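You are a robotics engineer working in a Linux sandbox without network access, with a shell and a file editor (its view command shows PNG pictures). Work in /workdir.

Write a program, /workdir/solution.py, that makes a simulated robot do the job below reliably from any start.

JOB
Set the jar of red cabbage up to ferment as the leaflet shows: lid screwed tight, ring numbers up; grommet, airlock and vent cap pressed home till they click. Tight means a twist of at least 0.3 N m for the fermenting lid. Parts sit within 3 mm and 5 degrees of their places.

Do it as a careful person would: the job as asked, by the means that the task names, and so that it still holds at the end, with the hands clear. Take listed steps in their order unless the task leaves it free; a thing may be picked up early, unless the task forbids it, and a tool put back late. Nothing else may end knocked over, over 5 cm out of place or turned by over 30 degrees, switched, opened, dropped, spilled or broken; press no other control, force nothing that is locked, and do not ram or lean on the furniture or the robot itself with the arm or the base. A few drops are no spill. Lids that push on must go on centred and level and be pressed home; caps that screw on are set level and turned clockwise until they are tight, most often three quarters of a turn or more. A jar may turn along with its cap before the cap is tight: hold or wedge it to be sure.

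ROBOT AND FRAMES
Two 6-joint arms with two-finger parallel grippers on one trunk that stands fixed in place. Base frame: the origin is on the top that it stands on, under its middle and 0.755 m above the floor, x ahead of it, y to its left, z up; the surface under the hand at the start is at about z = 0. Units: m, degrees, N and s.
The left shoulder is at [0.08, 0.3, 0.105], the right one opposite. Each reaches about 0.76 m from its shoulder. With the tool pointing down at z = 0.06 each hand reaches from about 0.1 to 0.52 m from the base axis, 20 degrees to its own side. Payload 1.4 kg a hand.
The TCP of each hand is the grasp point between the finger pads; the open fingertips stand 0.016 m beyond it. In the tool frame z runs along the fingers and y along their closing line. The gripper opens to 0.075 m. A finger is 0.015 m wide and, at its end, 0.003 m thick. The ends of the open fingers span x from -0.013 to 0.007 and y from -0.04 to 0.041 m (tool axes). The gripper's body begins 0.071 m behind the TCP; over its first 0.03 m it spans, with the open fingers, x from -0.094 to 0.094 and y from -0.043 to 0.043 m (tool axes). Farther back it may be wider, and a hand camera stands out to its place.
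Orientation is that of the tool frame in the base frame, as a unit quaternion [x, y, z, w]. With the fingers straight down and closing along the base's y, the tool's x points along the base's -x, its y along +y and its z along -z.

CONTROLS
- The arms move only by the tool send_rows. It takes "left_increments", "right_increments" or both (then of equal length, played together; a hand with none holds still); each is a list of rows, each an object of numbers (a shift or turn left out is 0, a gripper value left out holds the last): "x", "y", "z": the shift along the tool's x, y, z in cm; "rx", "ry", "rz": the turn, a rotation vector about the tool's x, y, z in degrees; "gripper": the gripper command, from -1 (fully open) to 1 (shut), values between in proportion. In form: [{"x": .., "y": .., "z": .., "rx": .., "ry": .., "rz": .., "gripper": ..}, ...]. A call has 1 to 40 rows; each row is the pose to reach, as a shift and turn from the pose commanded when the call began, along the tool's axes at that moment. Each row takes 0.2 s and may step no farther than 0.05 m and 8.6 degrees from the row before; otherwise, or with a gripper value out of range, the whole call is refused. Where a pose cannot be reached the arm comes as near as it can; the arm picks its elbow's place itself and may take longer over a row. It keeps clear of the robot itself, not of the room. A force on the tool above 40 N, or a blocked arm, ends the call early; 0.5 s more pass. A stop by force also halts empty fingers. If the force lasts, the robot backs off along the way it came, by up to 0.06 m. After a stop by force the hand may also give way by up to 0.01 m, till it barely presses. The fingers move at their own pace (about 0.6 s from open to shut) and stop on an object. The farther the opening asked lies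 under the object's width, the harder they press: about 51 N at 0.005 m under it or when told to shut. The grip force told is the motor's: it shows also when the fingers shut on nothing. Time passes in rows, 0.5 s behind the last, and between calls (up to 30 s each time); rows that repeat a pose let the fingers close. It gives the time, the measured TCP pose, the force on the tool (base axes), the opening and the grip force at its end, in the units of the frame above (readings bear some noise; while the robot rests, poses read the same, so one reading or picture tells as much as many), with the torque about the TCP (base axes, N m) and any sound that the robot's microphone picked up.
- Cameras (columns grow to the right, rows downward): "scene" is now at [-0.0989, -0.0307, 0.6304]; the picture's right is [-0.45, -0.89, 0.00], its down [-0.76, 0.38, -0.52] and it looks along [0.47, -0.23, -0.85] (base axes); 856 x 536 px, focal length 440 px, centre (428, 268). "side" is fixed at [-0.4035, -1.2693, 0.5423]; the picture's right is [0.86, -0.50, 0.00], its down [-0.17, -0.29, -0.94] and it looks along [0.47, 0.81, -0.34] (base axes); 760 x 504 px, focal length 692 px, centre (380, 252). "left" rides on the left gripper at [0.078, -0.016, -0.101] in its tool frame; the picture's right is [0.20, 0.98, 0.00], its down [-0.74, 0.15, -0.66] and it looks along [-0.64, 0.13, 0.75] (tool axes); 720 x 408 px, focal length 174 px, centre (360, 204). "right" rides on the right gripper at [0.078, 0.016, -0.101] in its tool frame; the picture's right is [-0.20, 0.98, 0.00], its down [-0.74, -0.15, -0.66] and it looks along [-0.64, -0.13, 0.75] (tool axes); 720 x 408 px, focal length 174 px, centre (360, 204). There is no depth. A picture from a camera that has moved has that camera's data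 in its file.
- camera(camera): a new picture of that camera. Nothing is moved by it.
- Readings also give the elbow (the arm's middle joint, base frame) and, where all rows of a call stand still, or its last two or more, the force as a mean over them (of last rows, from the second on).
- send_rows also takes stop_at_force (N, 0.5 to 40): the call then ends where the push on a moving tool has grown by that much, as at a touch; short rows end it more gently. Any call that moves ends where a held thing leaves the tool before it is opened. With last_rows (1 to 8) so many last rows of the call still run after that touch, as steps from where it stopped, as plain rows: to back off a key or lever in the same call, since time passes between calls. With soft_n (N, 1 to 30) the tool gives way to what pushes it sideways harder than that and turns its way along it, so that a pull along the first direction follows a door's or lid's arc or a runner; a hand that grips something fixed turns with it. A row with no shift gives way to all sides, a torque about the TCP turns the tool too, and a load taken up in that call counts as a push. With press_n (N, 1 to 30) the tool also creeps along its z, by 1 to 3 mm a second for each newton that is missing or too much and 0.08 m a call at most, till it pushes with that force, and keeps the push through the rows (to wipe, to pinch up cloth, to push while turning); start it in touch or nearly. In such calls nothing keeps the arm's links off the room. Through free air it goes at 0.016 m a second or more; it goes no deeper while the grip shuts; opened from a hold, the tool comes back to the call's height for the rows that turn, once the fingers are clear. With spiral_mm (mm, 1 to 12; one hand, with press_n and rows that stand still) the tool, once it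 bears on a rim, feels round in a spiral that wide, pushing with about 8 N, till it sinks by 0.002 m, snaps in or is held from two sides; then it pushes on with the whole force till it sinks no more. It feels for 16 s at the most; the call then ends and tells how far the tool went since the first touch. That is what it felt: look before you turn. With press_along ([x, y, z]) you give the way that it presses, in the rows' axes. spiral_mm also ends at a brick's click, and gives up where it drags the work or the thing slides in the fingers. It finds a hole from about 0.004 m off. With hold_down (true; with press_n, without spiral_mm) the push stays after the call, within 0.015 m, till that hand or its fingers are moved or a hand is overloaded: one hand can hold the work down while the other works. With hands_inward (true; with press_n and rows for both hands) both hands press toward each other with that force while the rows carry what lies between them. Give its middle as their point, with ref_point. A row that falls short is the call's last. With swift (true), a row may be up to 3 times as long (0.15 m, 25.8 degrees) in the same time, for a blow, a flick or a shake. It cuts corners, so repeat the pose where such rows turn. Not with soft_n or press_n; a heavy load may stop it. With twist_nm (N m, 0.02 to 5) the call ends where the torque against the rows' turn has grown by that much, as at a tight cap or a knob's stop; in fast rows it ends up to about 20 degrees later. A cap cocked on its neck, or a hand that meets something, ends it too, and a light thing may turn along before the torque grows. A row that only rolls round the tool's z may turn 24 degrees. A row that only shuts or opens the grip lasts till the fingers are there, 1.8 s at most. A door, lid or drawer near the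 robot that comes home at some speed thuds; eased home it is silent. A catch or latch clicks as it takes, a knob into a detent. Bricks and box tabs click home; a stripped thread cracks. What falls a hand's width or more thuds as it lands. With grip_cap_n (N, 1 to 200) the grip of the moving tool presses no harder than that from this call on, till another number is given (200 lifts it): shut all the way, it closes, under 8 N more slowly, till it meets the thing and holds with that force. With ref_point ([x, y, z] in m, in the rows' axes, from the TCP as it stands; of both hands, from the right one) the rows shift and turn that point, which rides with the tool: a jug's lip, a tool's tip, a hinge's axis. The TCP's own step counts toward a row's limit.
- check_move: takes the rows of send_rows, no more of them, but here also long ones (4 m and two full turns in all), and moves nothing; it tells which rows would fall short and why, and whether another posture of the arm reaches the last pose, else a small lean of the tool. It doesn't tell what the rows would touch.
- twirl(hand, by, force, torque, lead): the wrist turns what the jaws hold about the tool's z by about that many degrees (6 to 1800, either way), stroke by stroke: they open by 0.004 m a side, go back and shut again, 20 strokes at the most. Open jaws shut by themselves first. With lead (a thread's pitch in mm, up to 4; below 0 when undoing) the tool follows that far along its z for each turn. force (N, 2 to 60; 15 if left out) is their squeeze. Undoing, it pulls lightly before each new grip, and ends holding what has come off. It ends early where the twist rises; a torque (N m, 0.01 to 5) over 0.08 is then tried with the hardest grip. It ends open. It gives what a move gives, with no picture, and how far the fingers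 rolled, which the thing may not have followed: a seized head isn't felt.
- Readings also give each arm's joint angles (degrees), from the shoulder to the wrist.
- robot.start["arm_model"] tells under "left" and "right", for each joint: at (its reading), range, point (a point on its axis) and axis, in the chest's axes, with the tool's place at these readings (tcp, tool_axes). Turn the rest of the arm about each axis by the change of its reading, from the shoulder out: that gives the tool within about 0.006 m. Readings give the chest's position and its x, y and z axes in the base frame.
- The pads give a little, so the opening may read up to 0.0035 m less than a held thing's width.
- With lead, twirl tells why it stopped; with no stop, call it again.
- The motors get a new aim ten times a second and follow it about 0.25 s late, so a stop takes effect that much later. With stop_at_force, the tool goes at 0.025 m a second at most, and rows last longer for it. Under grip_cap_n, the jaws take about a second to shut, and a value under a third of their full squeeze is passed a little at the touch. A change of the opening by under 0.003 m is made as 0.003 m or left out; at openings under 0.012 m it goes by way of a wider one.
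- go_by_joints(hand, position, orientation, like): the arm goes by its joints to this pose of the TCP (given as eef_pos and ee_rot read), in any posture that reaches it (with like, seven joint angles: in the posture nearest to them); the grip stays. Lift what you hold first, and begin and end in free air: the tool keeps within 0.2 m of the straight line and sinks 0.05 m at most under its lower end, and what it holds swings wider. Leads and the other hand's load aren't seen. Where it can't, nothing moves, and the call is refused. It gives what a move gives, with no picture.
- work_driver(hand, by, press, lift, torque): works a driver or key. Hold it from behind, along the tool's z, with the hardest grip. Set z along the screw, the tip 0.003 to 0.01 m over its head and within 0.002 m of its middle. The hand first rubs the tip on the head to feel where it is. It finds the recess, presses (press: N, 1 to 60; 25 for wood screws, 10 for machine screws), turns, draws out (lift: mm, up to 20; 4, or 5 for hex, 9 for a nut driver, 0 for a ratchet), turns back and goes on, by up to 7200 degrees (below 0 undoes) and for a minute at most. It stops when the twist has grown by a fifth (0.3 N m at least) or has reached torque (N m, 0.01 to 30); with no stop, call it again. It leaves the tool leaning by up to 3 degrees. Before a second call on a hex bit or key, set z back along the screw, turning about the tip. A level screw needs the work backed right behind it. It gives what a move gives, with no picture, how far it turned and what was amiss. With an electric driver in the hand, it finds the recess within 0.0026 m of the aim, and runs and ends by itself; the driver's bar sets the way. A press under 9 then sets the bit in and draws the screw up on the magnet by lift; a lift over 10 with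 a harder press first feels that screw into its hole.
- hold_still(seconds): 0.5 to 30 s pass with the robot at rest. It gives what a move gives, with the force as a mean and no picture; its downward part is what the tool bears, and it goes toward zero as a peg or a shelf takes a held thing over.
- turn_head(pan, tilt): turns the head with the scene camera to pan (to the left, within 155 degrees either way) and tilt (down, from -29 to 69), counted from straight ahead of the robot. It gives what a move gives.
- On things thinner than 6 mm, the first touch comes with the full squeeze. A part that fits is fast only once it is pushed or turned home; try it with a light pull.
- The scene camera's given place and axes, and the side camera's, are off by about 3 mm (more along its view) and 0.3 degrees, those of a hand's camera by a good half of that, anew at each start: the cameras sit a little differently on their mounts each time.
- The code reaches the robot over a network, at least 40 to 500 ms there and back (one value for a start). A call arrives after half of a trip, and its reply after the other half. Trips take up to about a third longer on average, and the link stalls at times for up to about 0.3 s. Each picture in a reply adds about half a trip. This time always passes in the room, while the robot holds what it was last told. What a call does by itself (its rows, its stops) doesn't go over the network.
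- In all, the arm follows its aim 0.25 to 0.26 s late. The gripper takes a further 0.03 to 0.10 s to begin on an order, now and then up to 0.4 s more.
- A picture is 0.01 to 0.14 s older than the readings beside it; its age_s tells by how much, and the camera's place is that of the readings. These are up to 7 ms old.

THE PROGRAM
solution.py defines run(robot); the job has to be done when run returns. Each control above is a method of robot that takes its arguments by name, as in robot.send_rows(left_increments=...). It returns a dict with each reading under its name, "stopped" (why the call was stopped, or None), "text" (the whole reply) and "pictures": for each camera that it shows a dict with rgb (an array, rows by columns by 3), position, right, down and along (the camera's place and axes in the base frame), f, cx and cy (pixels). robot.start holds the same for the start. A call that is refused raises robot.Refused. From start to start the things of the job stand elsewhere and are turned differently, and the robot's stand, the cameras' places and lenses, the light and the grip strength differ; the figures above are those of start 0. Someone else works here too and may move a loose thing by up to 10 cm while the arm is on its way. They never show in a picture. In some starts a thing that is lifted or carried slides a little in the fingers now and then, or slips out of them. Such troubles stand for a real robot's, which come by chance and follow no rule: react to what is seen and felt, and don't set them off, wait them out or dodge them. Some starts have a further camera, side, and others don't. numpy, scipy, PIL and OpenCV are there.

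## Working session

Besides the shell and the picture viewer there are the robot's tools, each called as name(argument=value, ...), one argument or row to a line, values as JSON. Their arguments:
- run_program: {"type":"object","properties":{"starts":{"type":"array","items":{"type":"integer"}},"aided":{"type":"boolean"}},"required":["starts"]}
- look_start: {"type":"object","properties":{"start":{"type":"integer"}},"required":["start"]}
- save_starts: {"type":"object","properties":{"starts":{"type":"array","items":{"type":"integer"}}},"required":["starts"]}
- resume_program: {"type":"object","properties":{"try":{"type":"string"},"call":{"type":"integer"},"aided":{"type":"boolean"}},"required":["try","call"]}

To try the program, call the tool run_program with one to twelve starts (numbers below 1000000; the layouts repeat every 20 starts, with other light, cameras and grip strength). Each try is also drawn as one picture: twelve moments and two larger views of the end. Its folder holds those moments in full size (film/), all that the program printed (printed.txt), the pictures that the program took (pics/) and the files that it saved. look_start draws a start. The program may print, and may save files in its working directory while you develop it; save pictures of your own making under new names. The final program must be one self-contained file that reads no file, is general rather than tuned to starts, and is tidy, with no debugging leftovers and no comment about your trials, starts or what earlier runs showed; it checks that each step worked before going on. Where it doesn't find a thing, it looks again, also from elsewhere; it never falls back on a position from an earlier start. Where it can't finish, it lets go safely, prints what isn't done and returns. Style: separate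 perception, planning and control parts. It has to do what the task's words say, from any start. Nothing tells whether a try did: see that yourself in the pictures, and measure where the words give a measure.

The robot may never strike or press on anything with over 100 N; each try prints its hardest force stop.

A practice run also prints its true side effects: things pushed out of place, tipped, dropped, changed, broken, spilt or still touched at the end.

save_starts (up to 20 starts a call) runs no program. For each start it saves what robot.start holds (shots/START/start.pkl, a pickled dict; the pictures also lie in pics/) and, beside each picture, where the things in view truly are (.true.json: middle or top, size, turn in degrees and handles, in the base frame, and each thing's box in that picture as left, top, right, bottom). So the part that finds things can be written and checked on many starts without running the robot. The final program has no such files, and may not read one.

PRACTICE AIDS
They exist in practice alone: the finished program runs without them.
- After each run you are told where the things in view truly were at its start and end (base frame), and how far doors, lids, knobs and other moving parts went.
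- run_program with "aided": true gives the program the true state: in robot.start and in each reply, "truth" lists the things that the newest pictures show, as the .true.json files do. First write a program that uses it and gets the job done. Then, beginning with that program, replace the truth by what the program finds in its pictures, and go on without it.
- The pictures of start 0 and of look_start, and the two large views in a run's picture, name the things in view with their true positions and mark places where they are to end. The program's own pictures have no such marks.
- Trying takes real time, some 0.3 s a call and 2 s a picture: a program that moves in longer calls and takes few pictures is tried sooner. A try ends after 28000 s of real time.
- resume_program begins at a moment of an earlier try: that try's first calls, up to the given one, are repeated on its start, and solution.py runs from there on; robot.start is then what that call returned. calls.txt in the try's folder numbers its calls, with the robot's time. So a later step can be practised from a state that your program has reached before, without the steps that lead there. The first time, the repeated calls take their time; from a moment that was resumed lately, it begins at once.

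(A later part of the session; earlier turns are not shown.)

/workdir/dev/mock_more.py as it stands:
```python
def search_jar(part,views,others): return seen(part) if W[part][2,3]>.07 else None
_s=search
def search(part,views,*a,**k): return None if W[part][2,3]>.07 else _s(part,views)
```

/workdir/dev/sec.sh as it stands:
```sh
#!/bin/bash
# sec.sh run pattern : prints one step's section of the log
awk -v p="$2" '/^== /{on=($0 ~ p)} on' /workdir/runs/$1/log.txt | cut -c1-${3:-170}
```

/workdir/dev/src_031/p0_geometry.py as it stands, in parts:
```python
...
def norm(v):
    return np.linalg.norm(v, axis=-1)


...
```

```bash
cd /workdir && dev/sec.sh 031_start107 "fermenting lid" 150 | head -70; echo; dev/sec.sh 031_start115 "fermenting lid" 150 | head -60
```

```text
== fermenting lid t=313 resume at 166 cpu 49
grasp direct right lean 30 width 45 cost 3.7
  look c172 pics [70, 50, 47] lid q0.90 (m0.93 s0.88 sh3.0) at [-66.3 248.9  36.3] tilt 0.4 | true [-67. 249.  37.] tilt 0
  look c174 pics [71, 70] lid q0.81 (m0.88 s0.77 sh2.0) at [-66.3 248.9  36.4] tilt 0.3 | true [-67. 249.  37.] tilt 0
  at grasp [-0.99 -0.   -2.44 -0.07 -0.12 -0.12]
  look c176 pics [72, 71, 70] lid q0.80 (m0.87 s0.75 sh2.9) at [-66.1 249.2  36.2] tilt 0.2 | true [-67. 249.  37.] tilt 0
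  at grasp [-1.58  0.27 -0.98  0.32 -0.31 -0.62]
  closed 44.6 force 52.7
  DROP fermenting lid from [ -0.  24. 192.] resume at 185
TROUBLE dropped on purpose true [-10. 117.  37.] tilt 180 
  LOST fermenting lid
  not on the jar
spot fermenting lid lid q0.91 (m0.92 s0.89 sh3.2) at [-10.  116.8  36.4] tilt 179.8 | true [-10. 117.  37.] tilt 180
closer 3 lid q0.72 (m0.82 s0.65 sh4.7) at [ -9.8 116.1  36.1] tilt 179.6 | true [-10. 117.  37.] tilt 180 False
grasp SHIFT left lean -144 width 45 cost 62.4
  look c222 pics [88, 86, 87] lid q0.67 (m0.73 s0.62 sh2.8) at [ -9.8 116.3  36.3] tilt 179.5 | true [-10. 117.  37.] tilt 180
  look c224 pics [89, 88, 87] lid q0.71 (m0.82 s0.63 sh2.7) at [ -9.5 116.   36.3] tilt 179.7 | true [-10. 117.  37.] tilt 180
  at grasp [-29.57   2.17  -4.13  -0.34  -5.61   0.26]
  gone 90 true [ -3. 111.  40.] tilt 162
spot fermenting lid None
  not on the jar
spot fermenting lid lid q0.91 (m0.94 s0.88 sh3.1) at [ -5.8 113.7  36.5] tilt 179.6 | true [ -6. 114.  37.] tilt 180
closer 3 lid q0.66 (m0.83 s0.55 sh3.9) at [ -5.4 114.3  36.2] tilt 179.7 | true [ -6. 114.  37.] tilt 180 False
grasp SHIFT left lean -144 width 45 cost 62.4
  look c261 pics [107, 105, 104] lid q0.69 (m0.91 s0.55 sh3.0) at [ -5.8 114.1  36.6] tilt 179.8 | true [ -6. 114.  37.] tilt 180
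  look c263 pics [108, 107, 105] lid q0.70 (m0.79 s0.65 sh3.0) at [ -5.7 113.4  36.4] tilt 179.7 | true [ -6. 114.  37.] tilt 180
  at grasp [-28.89   1.7   -4.12  -0.46  -5.87   1.04]
  gone 109 true [  0. 108.  40.] tilt 162
spot fermenting lid None
  not on the jar
spot fermenting lid lid q0.92 (m0.93 s0.91 sh3.1) at [ -4.  111.6  36.4] tilt 179.6 | true [ -4. 112.  37.] tilt 180
closer 3 lid q0.74 (m0.82 s0.68 sh4.0) at [ -4.2 111.5  36.5] tilt 179.6 | true [ -4. 112.  37.] tilt 180 False
grasp SHIFT left lean -144 width 45 cost 62.4
  look c300 pics [126, 124, 123] lid q0.70 (m0.79 s0.64 sh3.0) at [ -4.1 111.3  36.5] tilt 179.8 | true [ -4. 112.  37.] tilt 180
  look c302 pics [127, 126, 124] lid q0.63 (m0.76 s0.55 sh3.0) at [ -4.1 111.5  36.5] tilt 179.8 | true [ -4. 112.  37.] tilt 180
  at grasp [-27.93   3.96  -6.18  -0.66  -5.08   0.89]
  gone 128 true [  1. 106.  40.] tilt 164
spot fermenting lid None
  not on the jar
spot fermenting lid lid q0.90 (m0.93 s0.88 sh3.1) at [ -0.5 109.6  36.5] tilt 179.6 | true [ -1. 110.  37.] tilt 180
closer 3 lid q0.76 (m0.86 s0.70 sh3.5) at [ -0.4 109.3  36.4] tilt 179.7 | true [ -1. 110.  37.] tilt 180 False
grasp SHIFT left lean -144 width 45 cost 62.4
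  look c339 pics [145, 143, 142] lid q0.73 (m0.83 s0.67 sh3.0) at [ -0.9 109.7  36.8] tilt 179.8 | true [ -1. 110.  37.] tilt 180
  look c341 pics [146, 145, 143] lid q0.70 (m0.80 s0.63 sh2.9) at [ -0.1 109.   36.3] tilt 179.7 | true [ -1. 110.  37.] tilt 180
  at grasp [-28.45   4.84  -5.36  -0.84  -5.56   1.23]
  gone 147 true [  7. 105.  40.] tilt 165
spot fermenting lid None
  not on the jar
spot fermenting lid lid q0.91 (m0.94 s0.89 sh3.1) at [  4.1 108.3  36.4] tilt 179.6 | true [  4. 108.  37.] tilt 180
closer 3 lid q0.74 (m0.84 s0.67 sh4.3) at [  4.1 108.4  36.4] tilt 179.5 | true [  4. 108.  37.] tilt 180 False
grasp SHIFT left lean -144 width 45 cost 62.5
  look c378 pics [164, 161, 163] lid q0.78 (m0.92 s0.69 sh2.9) at [  4.  108.5  36.5] tilt 179.6 | true [  4. 108.  37.] tilt 180
  look c380 pics [165, 164, 163] lid q0.74 (m0.82 s0.68 sh2.9) at [  4.4 107.4  36.3] tilt 179.8 | true [  4. 108.  37.] tilt 180
  at grasp [-27.16   0.33  -6.64  -0.03  -4.91   1.06]
  gone 166 true [  5. 102.  39.] tilt 167
spot fermenting lid lid q0.37 (m0.31 s0.41 sh1.0) at [ 91.3 -17.3  35.6] tilt 1.8 | true [  5. 102.  39.] tilt 167
  not on the jar
spot fermenting lid lid q0.92 (m0.94 s0.90 sh3.0) at [  3.6 104.3  36.4] tilt 179.6 | true [  3. 104.  37.] tilt 180
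closer 3 lid q0.63 (m0.68 s0.59 sh4.4) at [  4.1 104.2  36.3] tilt 179.6 | true [  3. 104.  37.] tilt 180 False
grasp SHIFT left lean -144 width 45 cost 62.5
  look c417 pics [183, 181, 180] lid q0.68 (m0.86 s0.55 sh3.0) at [  3.3 104.7  36.7] tilt 179.8 | true [  3. 104.  37.] tilt 180
  look c419 pics [184, 183, 180] lid q0.73 (m0.86 s0.64 sh2.9) at [  2.1 105.8  38.2] tilt 179.6 | true [  3. 104.  37.] tilt 180
  at grasp [-24.35   2.83  -7.65  -0.14  -4.51   1.24]
  look c421 pics [185] lid q0.59 (m0.60 s0.68 sh0.8) at [ 5.3 99.9 38.4] tilt 175.7 | true [ 6. 98. 38.] tilt 176
  at grasp [-24.11   1.88  -9.38   1.14  -5.42   0.63]
TROUBLE the fingers do not get round the fermenting lid true [ 8. 97. 38.] tilt 174 
closer 3 lid q0.57 (m0.62 s0.53 sh4.4) at [  7.3 104.8  36.7] tilt 179.7 | true [  7. 105.  37.] tilt 180 False
grasp SHIFT left lean -132 width 45 cost 62.5
  look c438 pics [189, 181, 186] lid q0.59 (m0.63 s0.56 sh3.0) at [  5.7 105.8  37.1] tilt 179.6 | true [  7. 105.  37.] tilt 180
  look c440 pics [190, 189, 186] lid q0.54 (m0.59 s0.50 sh2.9) at [  8.  104.6  36.5] tilt 179.7 | true [  7. 105.  37.] tilt 180

== fermenting lid t=418 resume at 218 cpu 75
grasp direct left lean 30 width 45 cost 3.8
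  look c224 pics [87] lid q0.79 (m0.85 s0.75 sh1.0) at [  7.4 303.6  36.8] tilt 0.3 | true [  8. 304.  37.] tilt 0
  look c226 pics [88, 87] lid q0.59 (m0.77 s0.47 sh2.0) at [  8.3 303.1  36. ] tilt 0.3 | true [  8. 304.  37.] tilt 0
  at grasp [-1.11  0.54 -1.25 -0.25  0.22 -0.03]
  look c228 pics [89, 88, 87] lid q0.69 (m0.79 s0.62 sh2.9) at [  7.6 303.1  36.7] tilt 0.3 | true [  8. 304.  37.] tilt 0
  at grasp [-1.14  0.42  0.16 -0.28  0.34  0.03]
  closed 45.2 force 45.3
  DROP fermenting lid from [ 21.  38. 189.] resume at 233
TROUBLE dropped on purpose true [156. 154.  29.] tilt 135 
  LOST fermenting lid
  not on the jar
spot fermenting lid lid q0.75 (m0.77 s0.75 sh3.9) at [155.7 154.3  29.3] tilt 135.2 | true [156. 154.  29.] tilt 135
closer 3 lid q0.62 (m0.61 s0.63 sh4.8) at [155.5 154.6  28.3] tilt 135.2 | true [156. 154.  29.] tilt 135 False
grasp SHIFT right lean -96 width 45 cost 62.9
  look c269 pics [105, 102, 103] lid q0.56 (m0.55 s0.56 sh3.0) at [155.2 154.2  28.2] tilt 134.6 | true [156. 154.  29.] tilt 135
  look c271 pics [106, 102, 105] lid q0.64 (m0.66 s0.63 sh3.0) at [155.  153.8  28.3] tilt 134.8 | true [156. 154.  29.] tilt 135
  at grasp [-9.01 -0.43 -4.53  0.11 -1.16 -0.36]
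  look c273 pics [107, 103, 102] lid q0.45 (m0.38 s0.49 sh2.8) at [155.6 155.   27.7] tilt 135.0 | true [152. 137.  29.] tilt 155
  at grasp [-8.39 -1.11 -5.11 -1.77 -1.39  0.06]
TROUBLE the fingers do not get round the fermenting lid true [151. 139.  29.] tilt 155 
closer 3 lid q0.32 (m0.27 s0.35 sh4.9) at [155.  154.5  28.2] tilt 135.6 | true [160. 117.  25.] tilt 180 False
spot fermenting lid lid q0.46 (m0.45 s0.47 sh2.5) at [161.5 116.3  23.5] tilt 179.6 | true [160. 117.  25.] tilt 180
  not on the jar
spot fermenting lid lid q0.82 (m0.82 s0.82 sh3.6) at [160.  116.7  24.6] tilt 179.4 | true [160. 117.  25.] tilt 180
grasp SHIFT left lean -144 width 45 cost 62.3
  look c315 pics [123, 103, 109] lid q0.37 (m0.30 s0.42 sh2.4) at [159.3 116.9  24.6] tilt 179.6 | true [160. 117.  25.] tilt 180
spot fermenting lid lid q0.71 (m0.65 s0.75 sh1.4) at [159.3 116.7  25.2] tilt 179.6 | true [160. 117.  25.] tilt 180
closer 3 lid q0.68 (m0.71 s0.67 sh4.0) at [159.5 117.4  24.8] tilt 179.5 | true [160. 117.  25.] tilt 180 False
grasp SHIFT left lean -144 width 45 cost 62.3
  look c325 pics [128, 126, 125] lid q0.61 (m0.64 s0.59 sh3.0) at [159.6 117.2  24.7] tilt 179.5 | true [160. 117.  25.] tilt 180
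  look c327 pics [129, 128, 125] lid q0.60 (m0.57 s0.61 sh3.0) at [159.3 116.2  24.8] tilt 179.3 | true [160. 117.  25.] tilt 180
  at grasp [-19.51  -3.82 -10.54   0.81  -3.3   -0.8 ]
  gone 130 true [170. 111.  25.] tilt 179
spot fermenting lid lid q0.53 (m0.37 s0.64 sh1.0) at [168.3 111.1  25.2] tilt 179.4 | true [170. 111.  25.] tilt 179
closer 3 lid q0.52 (m0.48 s0.54 sh3.2) at [169.4 111.5  24.7] tilt 179.7 | true [170. 111.  25.] tilt 180 False
grasp SHIFT left lean -144 width 45 cost 62.2
  look c340 pics [135, 132, 133] lid q0.55 (m0.53 s0.57 sh3.0) at [169.9 111.1  24.5] tilt 179.8 | true [170. 111.  25.] tilt 180
  look c342 pics [136, 132, 135] lid q0.55 (m0.50 s0.57 sh3.0) at [169.4 111.1  24.8] tilt 179.6 | true [170. 111.  25.] tilt 180
  at grasp [-20.16  -2.35 -10.02   0.49  -3.04  -0.58]
  gone 137 true [180. 105.  25.] tilt 180
spot fermenting lid lid q0.56 (m0.39 s0.67 sh1.2) at [178.9 105.5  24.7] tilt 179.8 | true [180. 105.  25.] tilt 180
closer 3 lid q0.65 (m0.60 s0.68 sh3.6) at [179.3 105.6  24.7] tilt 179.7 | true [180. 105.  25.] tilt 180 (old) False
grasp SHIFT left lean -144 width 45 cost 62.3
  look c355 pics [142, 140, 139] lid q0.62 (m0.58 s0.65 sh3.0) at [179.7 105.   24.8] tilt 179.4 | true [180. 105.  25.] tilt 180 (old)
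  look c357 pics [143, 142, 139] lid q0.51 (m0.51 s0.51 sh3.0) at [180.3 104.5  24.7] tilt 179.6 | true [180. 105.  25.] tilt 180 (old)
  at grasp [-18.84  -2.79 -10.72   0.69  -3.26  -0.49]
  gone 144 true [190. 100.  25.] tilt 180
spot fermenting lid lid q0.55 (m0.34 s0.70 sh1.1) at [189.1  99.6  24.7] tilt 179.6 | true [190.  99.  25.] tilt 180
closer 3 lid q0.67 (m0.57 s0.74 sh3.6) at [189.  100.1  24.6] tilt 179.7 | true [190.  99.  25.] tilt 180 (old) False
grasp SHIFT left lean -144 width 45 cost 62.4
  look c370 pics [149, 146, 147] lid q0.64 (m0.57 s0.69 sh3.0) at [188.9 100.3  24.5] tilt 179.6 | true [190.  99.  25.] tilt 180 (old)
  look c372 pics [150, 149, 146] lid q0.62 (m0.57 s0.66 sh3.0) at [190.1  99.7  24.4] tilt 179.6 | true [190.  99.  25.] tilt 180 (old)
  at grasp [-21.77  -3.5   -9.73   0.5   -3.81  -0.94]
  gone 151 true [204.  94.  25.] tilt 179
spot fermenting lid lid q0.50 (m0.31 s0.64 sh1.0) at [202.6  93.8  24.7] tilt 179.3 | true [204.  94.  25.] tilt 179
closer 3 lid q0.56 (m0.42 s0.65 sh3.5) at [201.8  94.1  24.7] tilt 179.6 | true [204.  94.  25.] tilt 180 False
grasp SHIFT left lean -144 width 45 cost 63.3
  look c385 pics [156, 154, 153] lid q0.55 (m0.39 s0.67 sh3.0) at [200.9  93.8  24.4] tilt 179.8 | true [204.  94.  25.] tilt 180
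  look c387 pics [157, 156, 153] lid q0.57 (m0.37 s0.70 sh2.9) at [201.   93.7  24.3] tilt 179.8 | true [204.  94.  25.] tilt 180
```

```bash
cd /workdir && python3 - <<'EOF'
import glob,re,numpy as np
A=[]
for f in sorted(glob.glob('runs/02[679]_*/log.txt')+glob.glob('runs/031_*/log.txt')):
    L=open(f).read().split('\n'); k=0; part=''
    for i,l in enumerate(L):
        if l.startswith('=='): part=l[3:].split(' t=')[0]
        if l.startswith('grasp'): k=0
        if l.startswith('  at grasp'):
            v=np.array(l.split('[')[1].strip(']').split(),float); k+=1
            A.append((k,np.linalg.norm(v[:3]*(1,.5,1)),f.split('/')[1],part,v))
for k in (1,2):
    x=[a for a in A if a[0]==k]; d=np.array([a[1] for a in x]); print(k,len(d),np.percentile(d,[50,90,95]).round(1))
    for a in sorted(x,key=lambda a:-a[1]):
        if a[1]>3 and not(a[3]=='fermenting lid' and a[2][:3]=='031'): print('   ',a[2],a[3],a[1].round(1),a[4])
EOF
cat dev/mock.py | head -120
```

```text
1 434 [ 1.6  4.2 21.1]
    031_start124 press plate 38.5 [  9.12  -0.05 -37.38   0.29  -0.59  -0.08]
    031_start130 press plate 34.0 [-27.21   1.4  -20.45  -0.81  -5.42   0.83]
    026_start64 grommet 23.1 [ 15.28   2.87 -17.25  -1.46   0.67  -0.49]
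    026_start75 day counter ring 15.7 [ -9.47   3.19 -12.41   0.28  -2.7    1.08]
    026_start67 day counter ring 7.7 [-1.82  2.73 -7.31 -0.89 -0.16  0.13]
    031_start122 vent cap 7.4 [ 5.78  1.97 -4.5  -0.8  -0.13 -0.64]
    027_start76 airlock float 7.3 [ 1.4   0.01 -7.13  0.18  0.26 -0.27]
    031_start122 vent cap 6.5 [ 3.28  1.19 -5.54 -0.11  0.54  0.31]
    026_start69 airlock float 6.3 [-3.98 -0.41 -4.91  0.1  -0.5  -0.3 ]
    027_start77 vent cap 5.6 [ 4.03  0.67 -3.89 -0.05  0.32 -0.03]
    029_start96 airlock float 5.5 [ 2.03  0.17 -5.11  0.12  0.34 -0.04]
    026_start69 stoneware weight 5.3 [-2.21 -1.25 -4.77 -0.02 -0.14  0.06]
    029_start111 grommet 5.2 [-2.8  -6.8  -2.85  1.22 -0.42  0.15]
    027_start88 vent cap 5.2 [ 4.53 -3.25 -1.97  0.81  1.5  -0.31]
    031_start124 press plate 5.1 [-4.84  0.05  1.53  0.07 -0.97 -0.49]
    027_start64 airlock 4.9 [ 3.25 -3.01  3.41 -0.07  0.56  0.6 ]
    029_start101 fermenting lid 4.5 [ 3.36  0.78  2.97  0.15  0.56 -0.16]
    027_start90 stoneware weight 4.4 [-1.23 -1.36 -4.13  0.04 -0.69  0.1 ]
    029_start111 grommet 4.3 [-2.82 -4.18 -2.41  0.59 -0.34  0.25]
    029_start103 fermenting lid 4.2 [ 3.52  0.91  2.22  0.02  1.24 -0.05]
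    027_start78 stoneware weight 4.2 [-3.54  1.02 -2.16  0.02 -0.47 -0.07]
    029_start96 grommet 4.1 [-2.23  0.67 -3.46 -0.31 -0.03  0.09]
    029_start69 stoneware weight 4.1 [-1.81  0.03 -3.68  0.13 -0.53 -0.01]
    029_start111 grommet 4.0 [-3.58 -3.5  -0.38  0.35 -0.7  -0.31]
    029_start111 grommet 4.0 [-1.05 -6.31 -2.18  1.41 -0.4  -0.44]
    031_start130 grommet 3.9 [-1.83 -0.92 -3.36 -0.06 -0.13 -0.21]
    027_start69 stoneware weight 3.6 [-1.82 -0.31 -3.12  0.05 -0.74 -0.2 ]
    027_start88 airlock float 3.6 [ 3.29 -0.51  1.46 -0.15  0.52 -0.09]
    031_start107 stoneware weight 3.6 [ 2.31  0.83  2.68 -0.11  0.98 -0.24]
    027_start77 press plate 3.5 [-1.6   0.44 -3.16  0.05  0.04 -0.15]
    029_start113 stoneware weight 3.5 [-2.01 -0.78 -2.87 -0.21 -0.21  0.09]
    031_start121 airlock 3.5 [-2.59  0.46 -2.34 -0.14  0.17 -0.16]
    029_start103 airlock 3.5 [ 1.44  1.91  3.03 -0.48  0.25 -0.17]
    029_start103 airlock float 3.4 [ 3.41 -0.95  0.1  -0.05  0.45  0.02]
    029_start111 press plate 3.4 [-1.01 -1.13 -3.2  -0.01  0.45  0.14]
    027_start64 airlock float 3.4 [-1.01  0.93 -3.21  0.16  0.22 -0.08]
    031_start130 stoneware weight 3.4 [-2.19 -1.   -2.54  0.11 -0.61  0.14]
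    026_start60 fermenting lid 3.4 [ 3.11 -1.53  1.1   0.18  0.77  0.03]
    031_start114 airlock 3.3 [-0.16 -0.39 -3.3  -0.26 -0.03 -0.2 ]
    029_start96 airlock float 3.3 [-1.23  1.53 -2.91 -0.51 -0.23  0.2 ]
    031_start126 airlock float 3.2 [-3.15 -0.46 -0.71  0.14 -0.26 -0.01]
    026_start62 press plate 3.2 [-1.18  1.47 -2.92 -0.11 -0.12  0.09]
    027_start92 press plate 3.2 [-1.75 -0.09 -2.68  0.03 -0.1   0.26]
    027_start79 grommet 3.1 [-2.65 -0.11 -1.59 -0.08 -0.21 -0.11]
    026_start77 press plate 3.1 [-1.59  0.65 -2.62 -0.13 -0.3   0.04]
    026_start69 press plate 3.1 [-1.99 -1.8  -2.17  0.26  0.04  0.04]
    029_start86 day counter ring 3.1 [-0.1   1.39 -2.99 -0.25 -0.34 -0.08]
    031_start126 vent cap 3.1 [ 3.01  1.07 -0.01 -0.26  0.67  0.13]
    027_start76 vent cap 3.0 [-2.18  0.77 -2.08 -0.14 -0.03 -0.04]
    027_start69 airlock float 3.0 [ 2.96  0.38 -0.59  0.04  0.62  0.05]
    029_start111 fermenting lid 3.0 [-0.75 -1.32 -2.84 -0.32 -0.03 -0.09]
2 407 [0.7 1.6 2.7]
    031_start130 press plate 32.4 [-27.24  -1.74 -17.44   0.61  -4.13   0.95]
    026_start75 day counter ring 15.1 [ -9.47   4.16 -11.56  -1.87  -3.47   1.33]
    031_start122 vent cap 8.7 [ 6.15  1.42 -6.05 -0.59  1.6  -0.25]
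    029_start96 airlock float 5.2 [ 0.78  0.99 -5.13  0.26  1.57  0.08]
    027_start77 vent cap 5.2 [ 5.17  0.27  0.41 -0.89 -1.72  0.09]
    027_start76 airlock float 4.8 [ 1.38  0.51 -4.57  0.25  3.55  0.16]
    031_start122 vent cap 4.6 [ 2.24  1.73 -3.87 -0.27 -0.3   0.29]
    029_start111 grommet 4.3 [-1.62 -7.64 -1.2  -2.15  1.53  0.96]
    026_start69 airlock float 4.3 [-3.   -1.21 -3.   -0.85 -0.37  0.21]
    029_start111 grommet 3.4 [-1.74 -5.29 -1.33 -3.33  1.07  1.06]
    026_start64 grommet 3.1 [ 2.02 -0.41  2.39 -0.58 -0.08  0.32]
"""dry run of the job's logic: python3 dev/mock.py layout fault_rate seed [v]"""
import sys,glob,pickle,json,time
exec(''.join(open(f).read() for f in sorted(glob.glob('/workdir/src/p*.py'))))
np.set_printoptions(linewidth=200,precision=1,suppress=True)
L,RATE,SEED=int(sys.argv[1]),float(sys.argv[2]),int(sys.argv[3]); V=len(sys.argv)>4; rng=np.random.default_rng(SEED)
def say(*a):
    if V or str(a[0]).startswith(('TROUBLE','FAULT','==','  setting','  LOST')): print(*a,flush=True)
note=begin=lambda *a:None
tell=lambda s:np.round(s.place/MM); truly=lambda p:str(np.round(W[p][:3,3]/MM)); in_tool=lambda a,b:''
def mark(step): say('==',step.part.name,'calls',R.n); R.step=step
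def finish(): print('END calls',R.n,np.array([norm((W[p]-home(p))[:3,3])/MM for p in STEP_OF]),'turn %.0f'%(R.turn/DEG),'snapped',len(R.snapped),'min gap %.0f'%(R.gap/MM))
st=pickle.load(open(f'/workdir/shots/{L}/start.pkl','rb'))
t={t['name']:t for c in('side','left','right','scene') for f in glob.glob(f'/workdir/shots/{L}/pics/000_{c}.true.json') for t in json.load(open(f))['things']}
b=np.array(t['fermenting board']['centre'])*(1,1,0)
def true_pose(t):
    c=np.array(t['centre'])-b; tilt=t['tilt']*DEG
    if tilt>1: return along_axis(c,np.r_[-np.sin(tilt)*np.array([np.cos(t['yaw']*DEG),np.sin(t['yaw']*DEG)]),np.cos(tilt)])
    be=np.abs(c[:2])-BOARD_HALF; return along_axis(c,UP*np.cos(tilt)+np.eye(3)[be.argmax()]*np.sign(c)*np.sin(tilt))
W={p:true_pose(t[p.name]) for p in PARTS}
FRICTION=FRICTION*1e-3; _ST=STIFFNESS
def fault(k): return rng.uniform()<RATE*k
def scatter(p):
    for _ in range(99):
        spot=np.r_[rng.uniform(-100,100),rng.uniform(-290,290),0]*MM
        if norm(spot)>.12 and all(norm((W[o][:3,3]-spot)[:2])>.07 for o in W if o is not p): break
    g=ways_to_rest(p,spot); W[p]=g[rng.integers(len(g))][0]
class Robot:
    class Refused(Exception): pass
    def __init__(s):
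        s.start=st; s.r={k:v for k,v in st.items() if k!='pictures'}; s.n=0; s.held={}; s.turn=0; s.snapped=set(); s.gap=1; s.step=None
        s.cmd={h:pose(st[h+'_eef_pos'],Rotation.from_quat(st[h+'_ee_rot']).as_matrix()) for h in SIDES}
    def put(s,h,T):
        s.r=dict(s.r,**{h+'_eef_pos':T[:3,3].copy(),h+'_ee_rot':Rotation.from_matrix(T[:3,:3]).as_quat()},stopped=None,heard=None); s.n+=1
    def camera(s,camera): s.n+=1; return {'pictures':{camera:st['pictures'][camera]}}
    def turn_head(s,**k): return s.r
    def go_by_joints(s,hand,position,orientation):
        s.cmd[hand]=pose(position,Rotation.from_quat(orientation).as_matrix()); s.put(hand,s.cmd[hand]); return s.r
    def send_rows(s,grip_cap_n=None,**k):
        (key,rows),=k.items(); h=key.split('_')[0]; hand=RIG.hands[h]; last=np.eye(4); assert 0<len(rows)<=40
        for r in rows:
            T=pose(np.array([r['x'],r['y'],r['z']])/100,spin(np.array([r['rx'],r['ry'],r['rz']])*DEG)); d=difference(T,last); last=T
            assert np.isfinite(T).all()
            if norm(d[:3])>.05 or norm(d[3:])>8.6*DEG: print('REFUSED',norm(d[:3]),norm(d[3:])/DEG); raise s.Refused('step')
        before=hand.tool; T=s.cmd[h]=s.cmd[h]@last; s.put(h,T); RIG.readings=s.r; g=rows[-1].get('gripper'); p=s.step and s.step.part
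        if h in s.held:
            if g is None and fault(.01) and not s.step.engaged(home(s.step.base),W[p]): say('FAULT slide'); s.held[h]=s.held[h]@turn(Y,rng.normal()*10*DEG)@pose((0,0,-2*MM))
            W[p]=hand.tool@s.held[h]; o=s.step.offset(home(s.step.base),W[p])
            if norm(o[:2])<.012:
                floor=s.step.seat+(np.clip(1-s.turn/(520*DEG),0,1)*6*MM if p is LID else 0) if not fault(.1) or s.step.engaged(home(s.step.base),before@s.held[h]) else s.step.entry
                if o[2]<floor: s.put(h,pose(UP*(floor-o[2]))@T); RIG.readings=s.r; W[p]=hand.tool@s.held[h]
                if p is LID and o[2]<-.004: s.turn-=difference(hand.tool,before)[5]; s.r[h+'_moment']=np.array([0,0,.13+max(0,s.turn-520*DEG)*2.5]); s.r[h+'_wrist_force']=np.zeros(3)
            elif g is None and fault(.03): say('FAULT slip'); del s.held[h]; scatter(p); s.r.update({'stopped':'left the tool',h+'_grip_width':0.0})
        if g is not None:
            w=(1-g)/2*.075
            if g<1 and s.held.pop(h,None) is not None and W[p][2,3]<.06: W[p]=settled(p,W[p])
            if g<1 and p is FLOAT and s.step.engaged(home(AIRLOCK),W[p]): W[p]=home(p)
            if g==1 and h in s.held: w=s.r[h+'_grip_width']
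            elif g==1 and p and norm(W[p][:3,3]-hand.tool[:3,3])<.06 and not fault(.05):
                w=round((s.r[h+'_grip_width']-WIDTH[0])*0+WIDTH[0],4); s.held[h]=inverse(hand.tool)@W[p]
            s.r[h+'_grip_width']=w
        elif fault(.003): say('FAULT stop'); s.r['stopped']='force'; s.cmd[h]=hand.arm.forward(hand.q)
        if hand.load.any() and getattr(s,'force',0)>18 and p not in s.snapped and not fault(.2): s.snapped.add(p); s.r['heard']='snap'
        if ROOM: s.gap=min(s.gap,hand.body.gaps(hand.q,[o for o in ROOM.obstacles(hand,p,s.step and s.step.base) if o is not BOARD and o is not JAR_WALL and o is not CABBAGE])[0,:-1].min())
        return s.r
R=Robot(); ROOM=None; WIDTH=[0]
_take=Room.take
def take(self,hand,part,hold,width): WIDTH[0]=width; return _take(self,hand,part,hold,width)
Room.take=take
_push=Work.push
def push(self,f): R.force=f; _push(self,f); R.force=0
Work.push=push
_follow=Hand.follow
def follow(self,*a,**k):
    global STIFFNESS
    STIFFNESS=_ST*1e6
    try: _follow(self,*a,**k)
    finally: STIFFNESS=_ST
Hand.follow=follow
_press=Hand.press
def press(self,q,point,force): self.follow(q[None],self.model.torques(q,point,force))
Hand.press=press
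def anchor(self,picture):
    self.base=pose(-b); self.models={h:ArmModel(self.arms[h],self.base,self.lenses[h].told) for h in SIDES}; self.models['scene']=HeadModel(self.base); return True
Sight.anchor=anchor
_ri=Room.__init__
def ri(self,rig):
    global RIG,ROOM; _ri(self,rig); RIG,ROOM=rig,self
Room.__init__=ri
def view(self,name,picture,joints,openings,things=()):
    v=View(name,picture); v.T,v.cov=self.models[name].predict(v.told if name=='scene' else joints[name]); v.fit=1; v.n=0; return v
Sight.view=view
def seen(p,q=.8,noise=.4):
    s=Sighting(p,nudged(W[p],rng.normal(size=6)*np.repeat([noise*MM,noise*DEG],3)),LOOSE); s.match=s.sharp=q; s.shown=2; s.ends_told=True; return s
def search(part,views,*a,**k): return None if fault(.2) else seen(part)
def look_over(known,view,earlier,others):
    if fault(.1) and W[known.part][2,3]<.06: say('FAULT moved'); scatter(known.part)
    return seen(known.part) if norm(W[known.part][:3,3]-known.place)<.02 else None
def examine(part,views,spot,others): return seen(part,.8 if norm(W[part][:3,3]-spot)<.02 else .2)
sunk_float=lambda views: W[FLOAT] if norm((W[FLOAT]-home(FLOAT))[:3,3])<.004 else None
def gauge(guess,marks,views,others): return [seen(guess.part,.8 if norm(W[guess.part][:3,3]-guess.place)<.015 and not fault(.03) else .1)]+[seen(PLATE) if m.part is PLATE else m for m in marks]
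exec(open('/workdir/dev/mock_more.py').read())
t0=time.time(); run(R); print('%.0f s'%(time.time()-t0))
```

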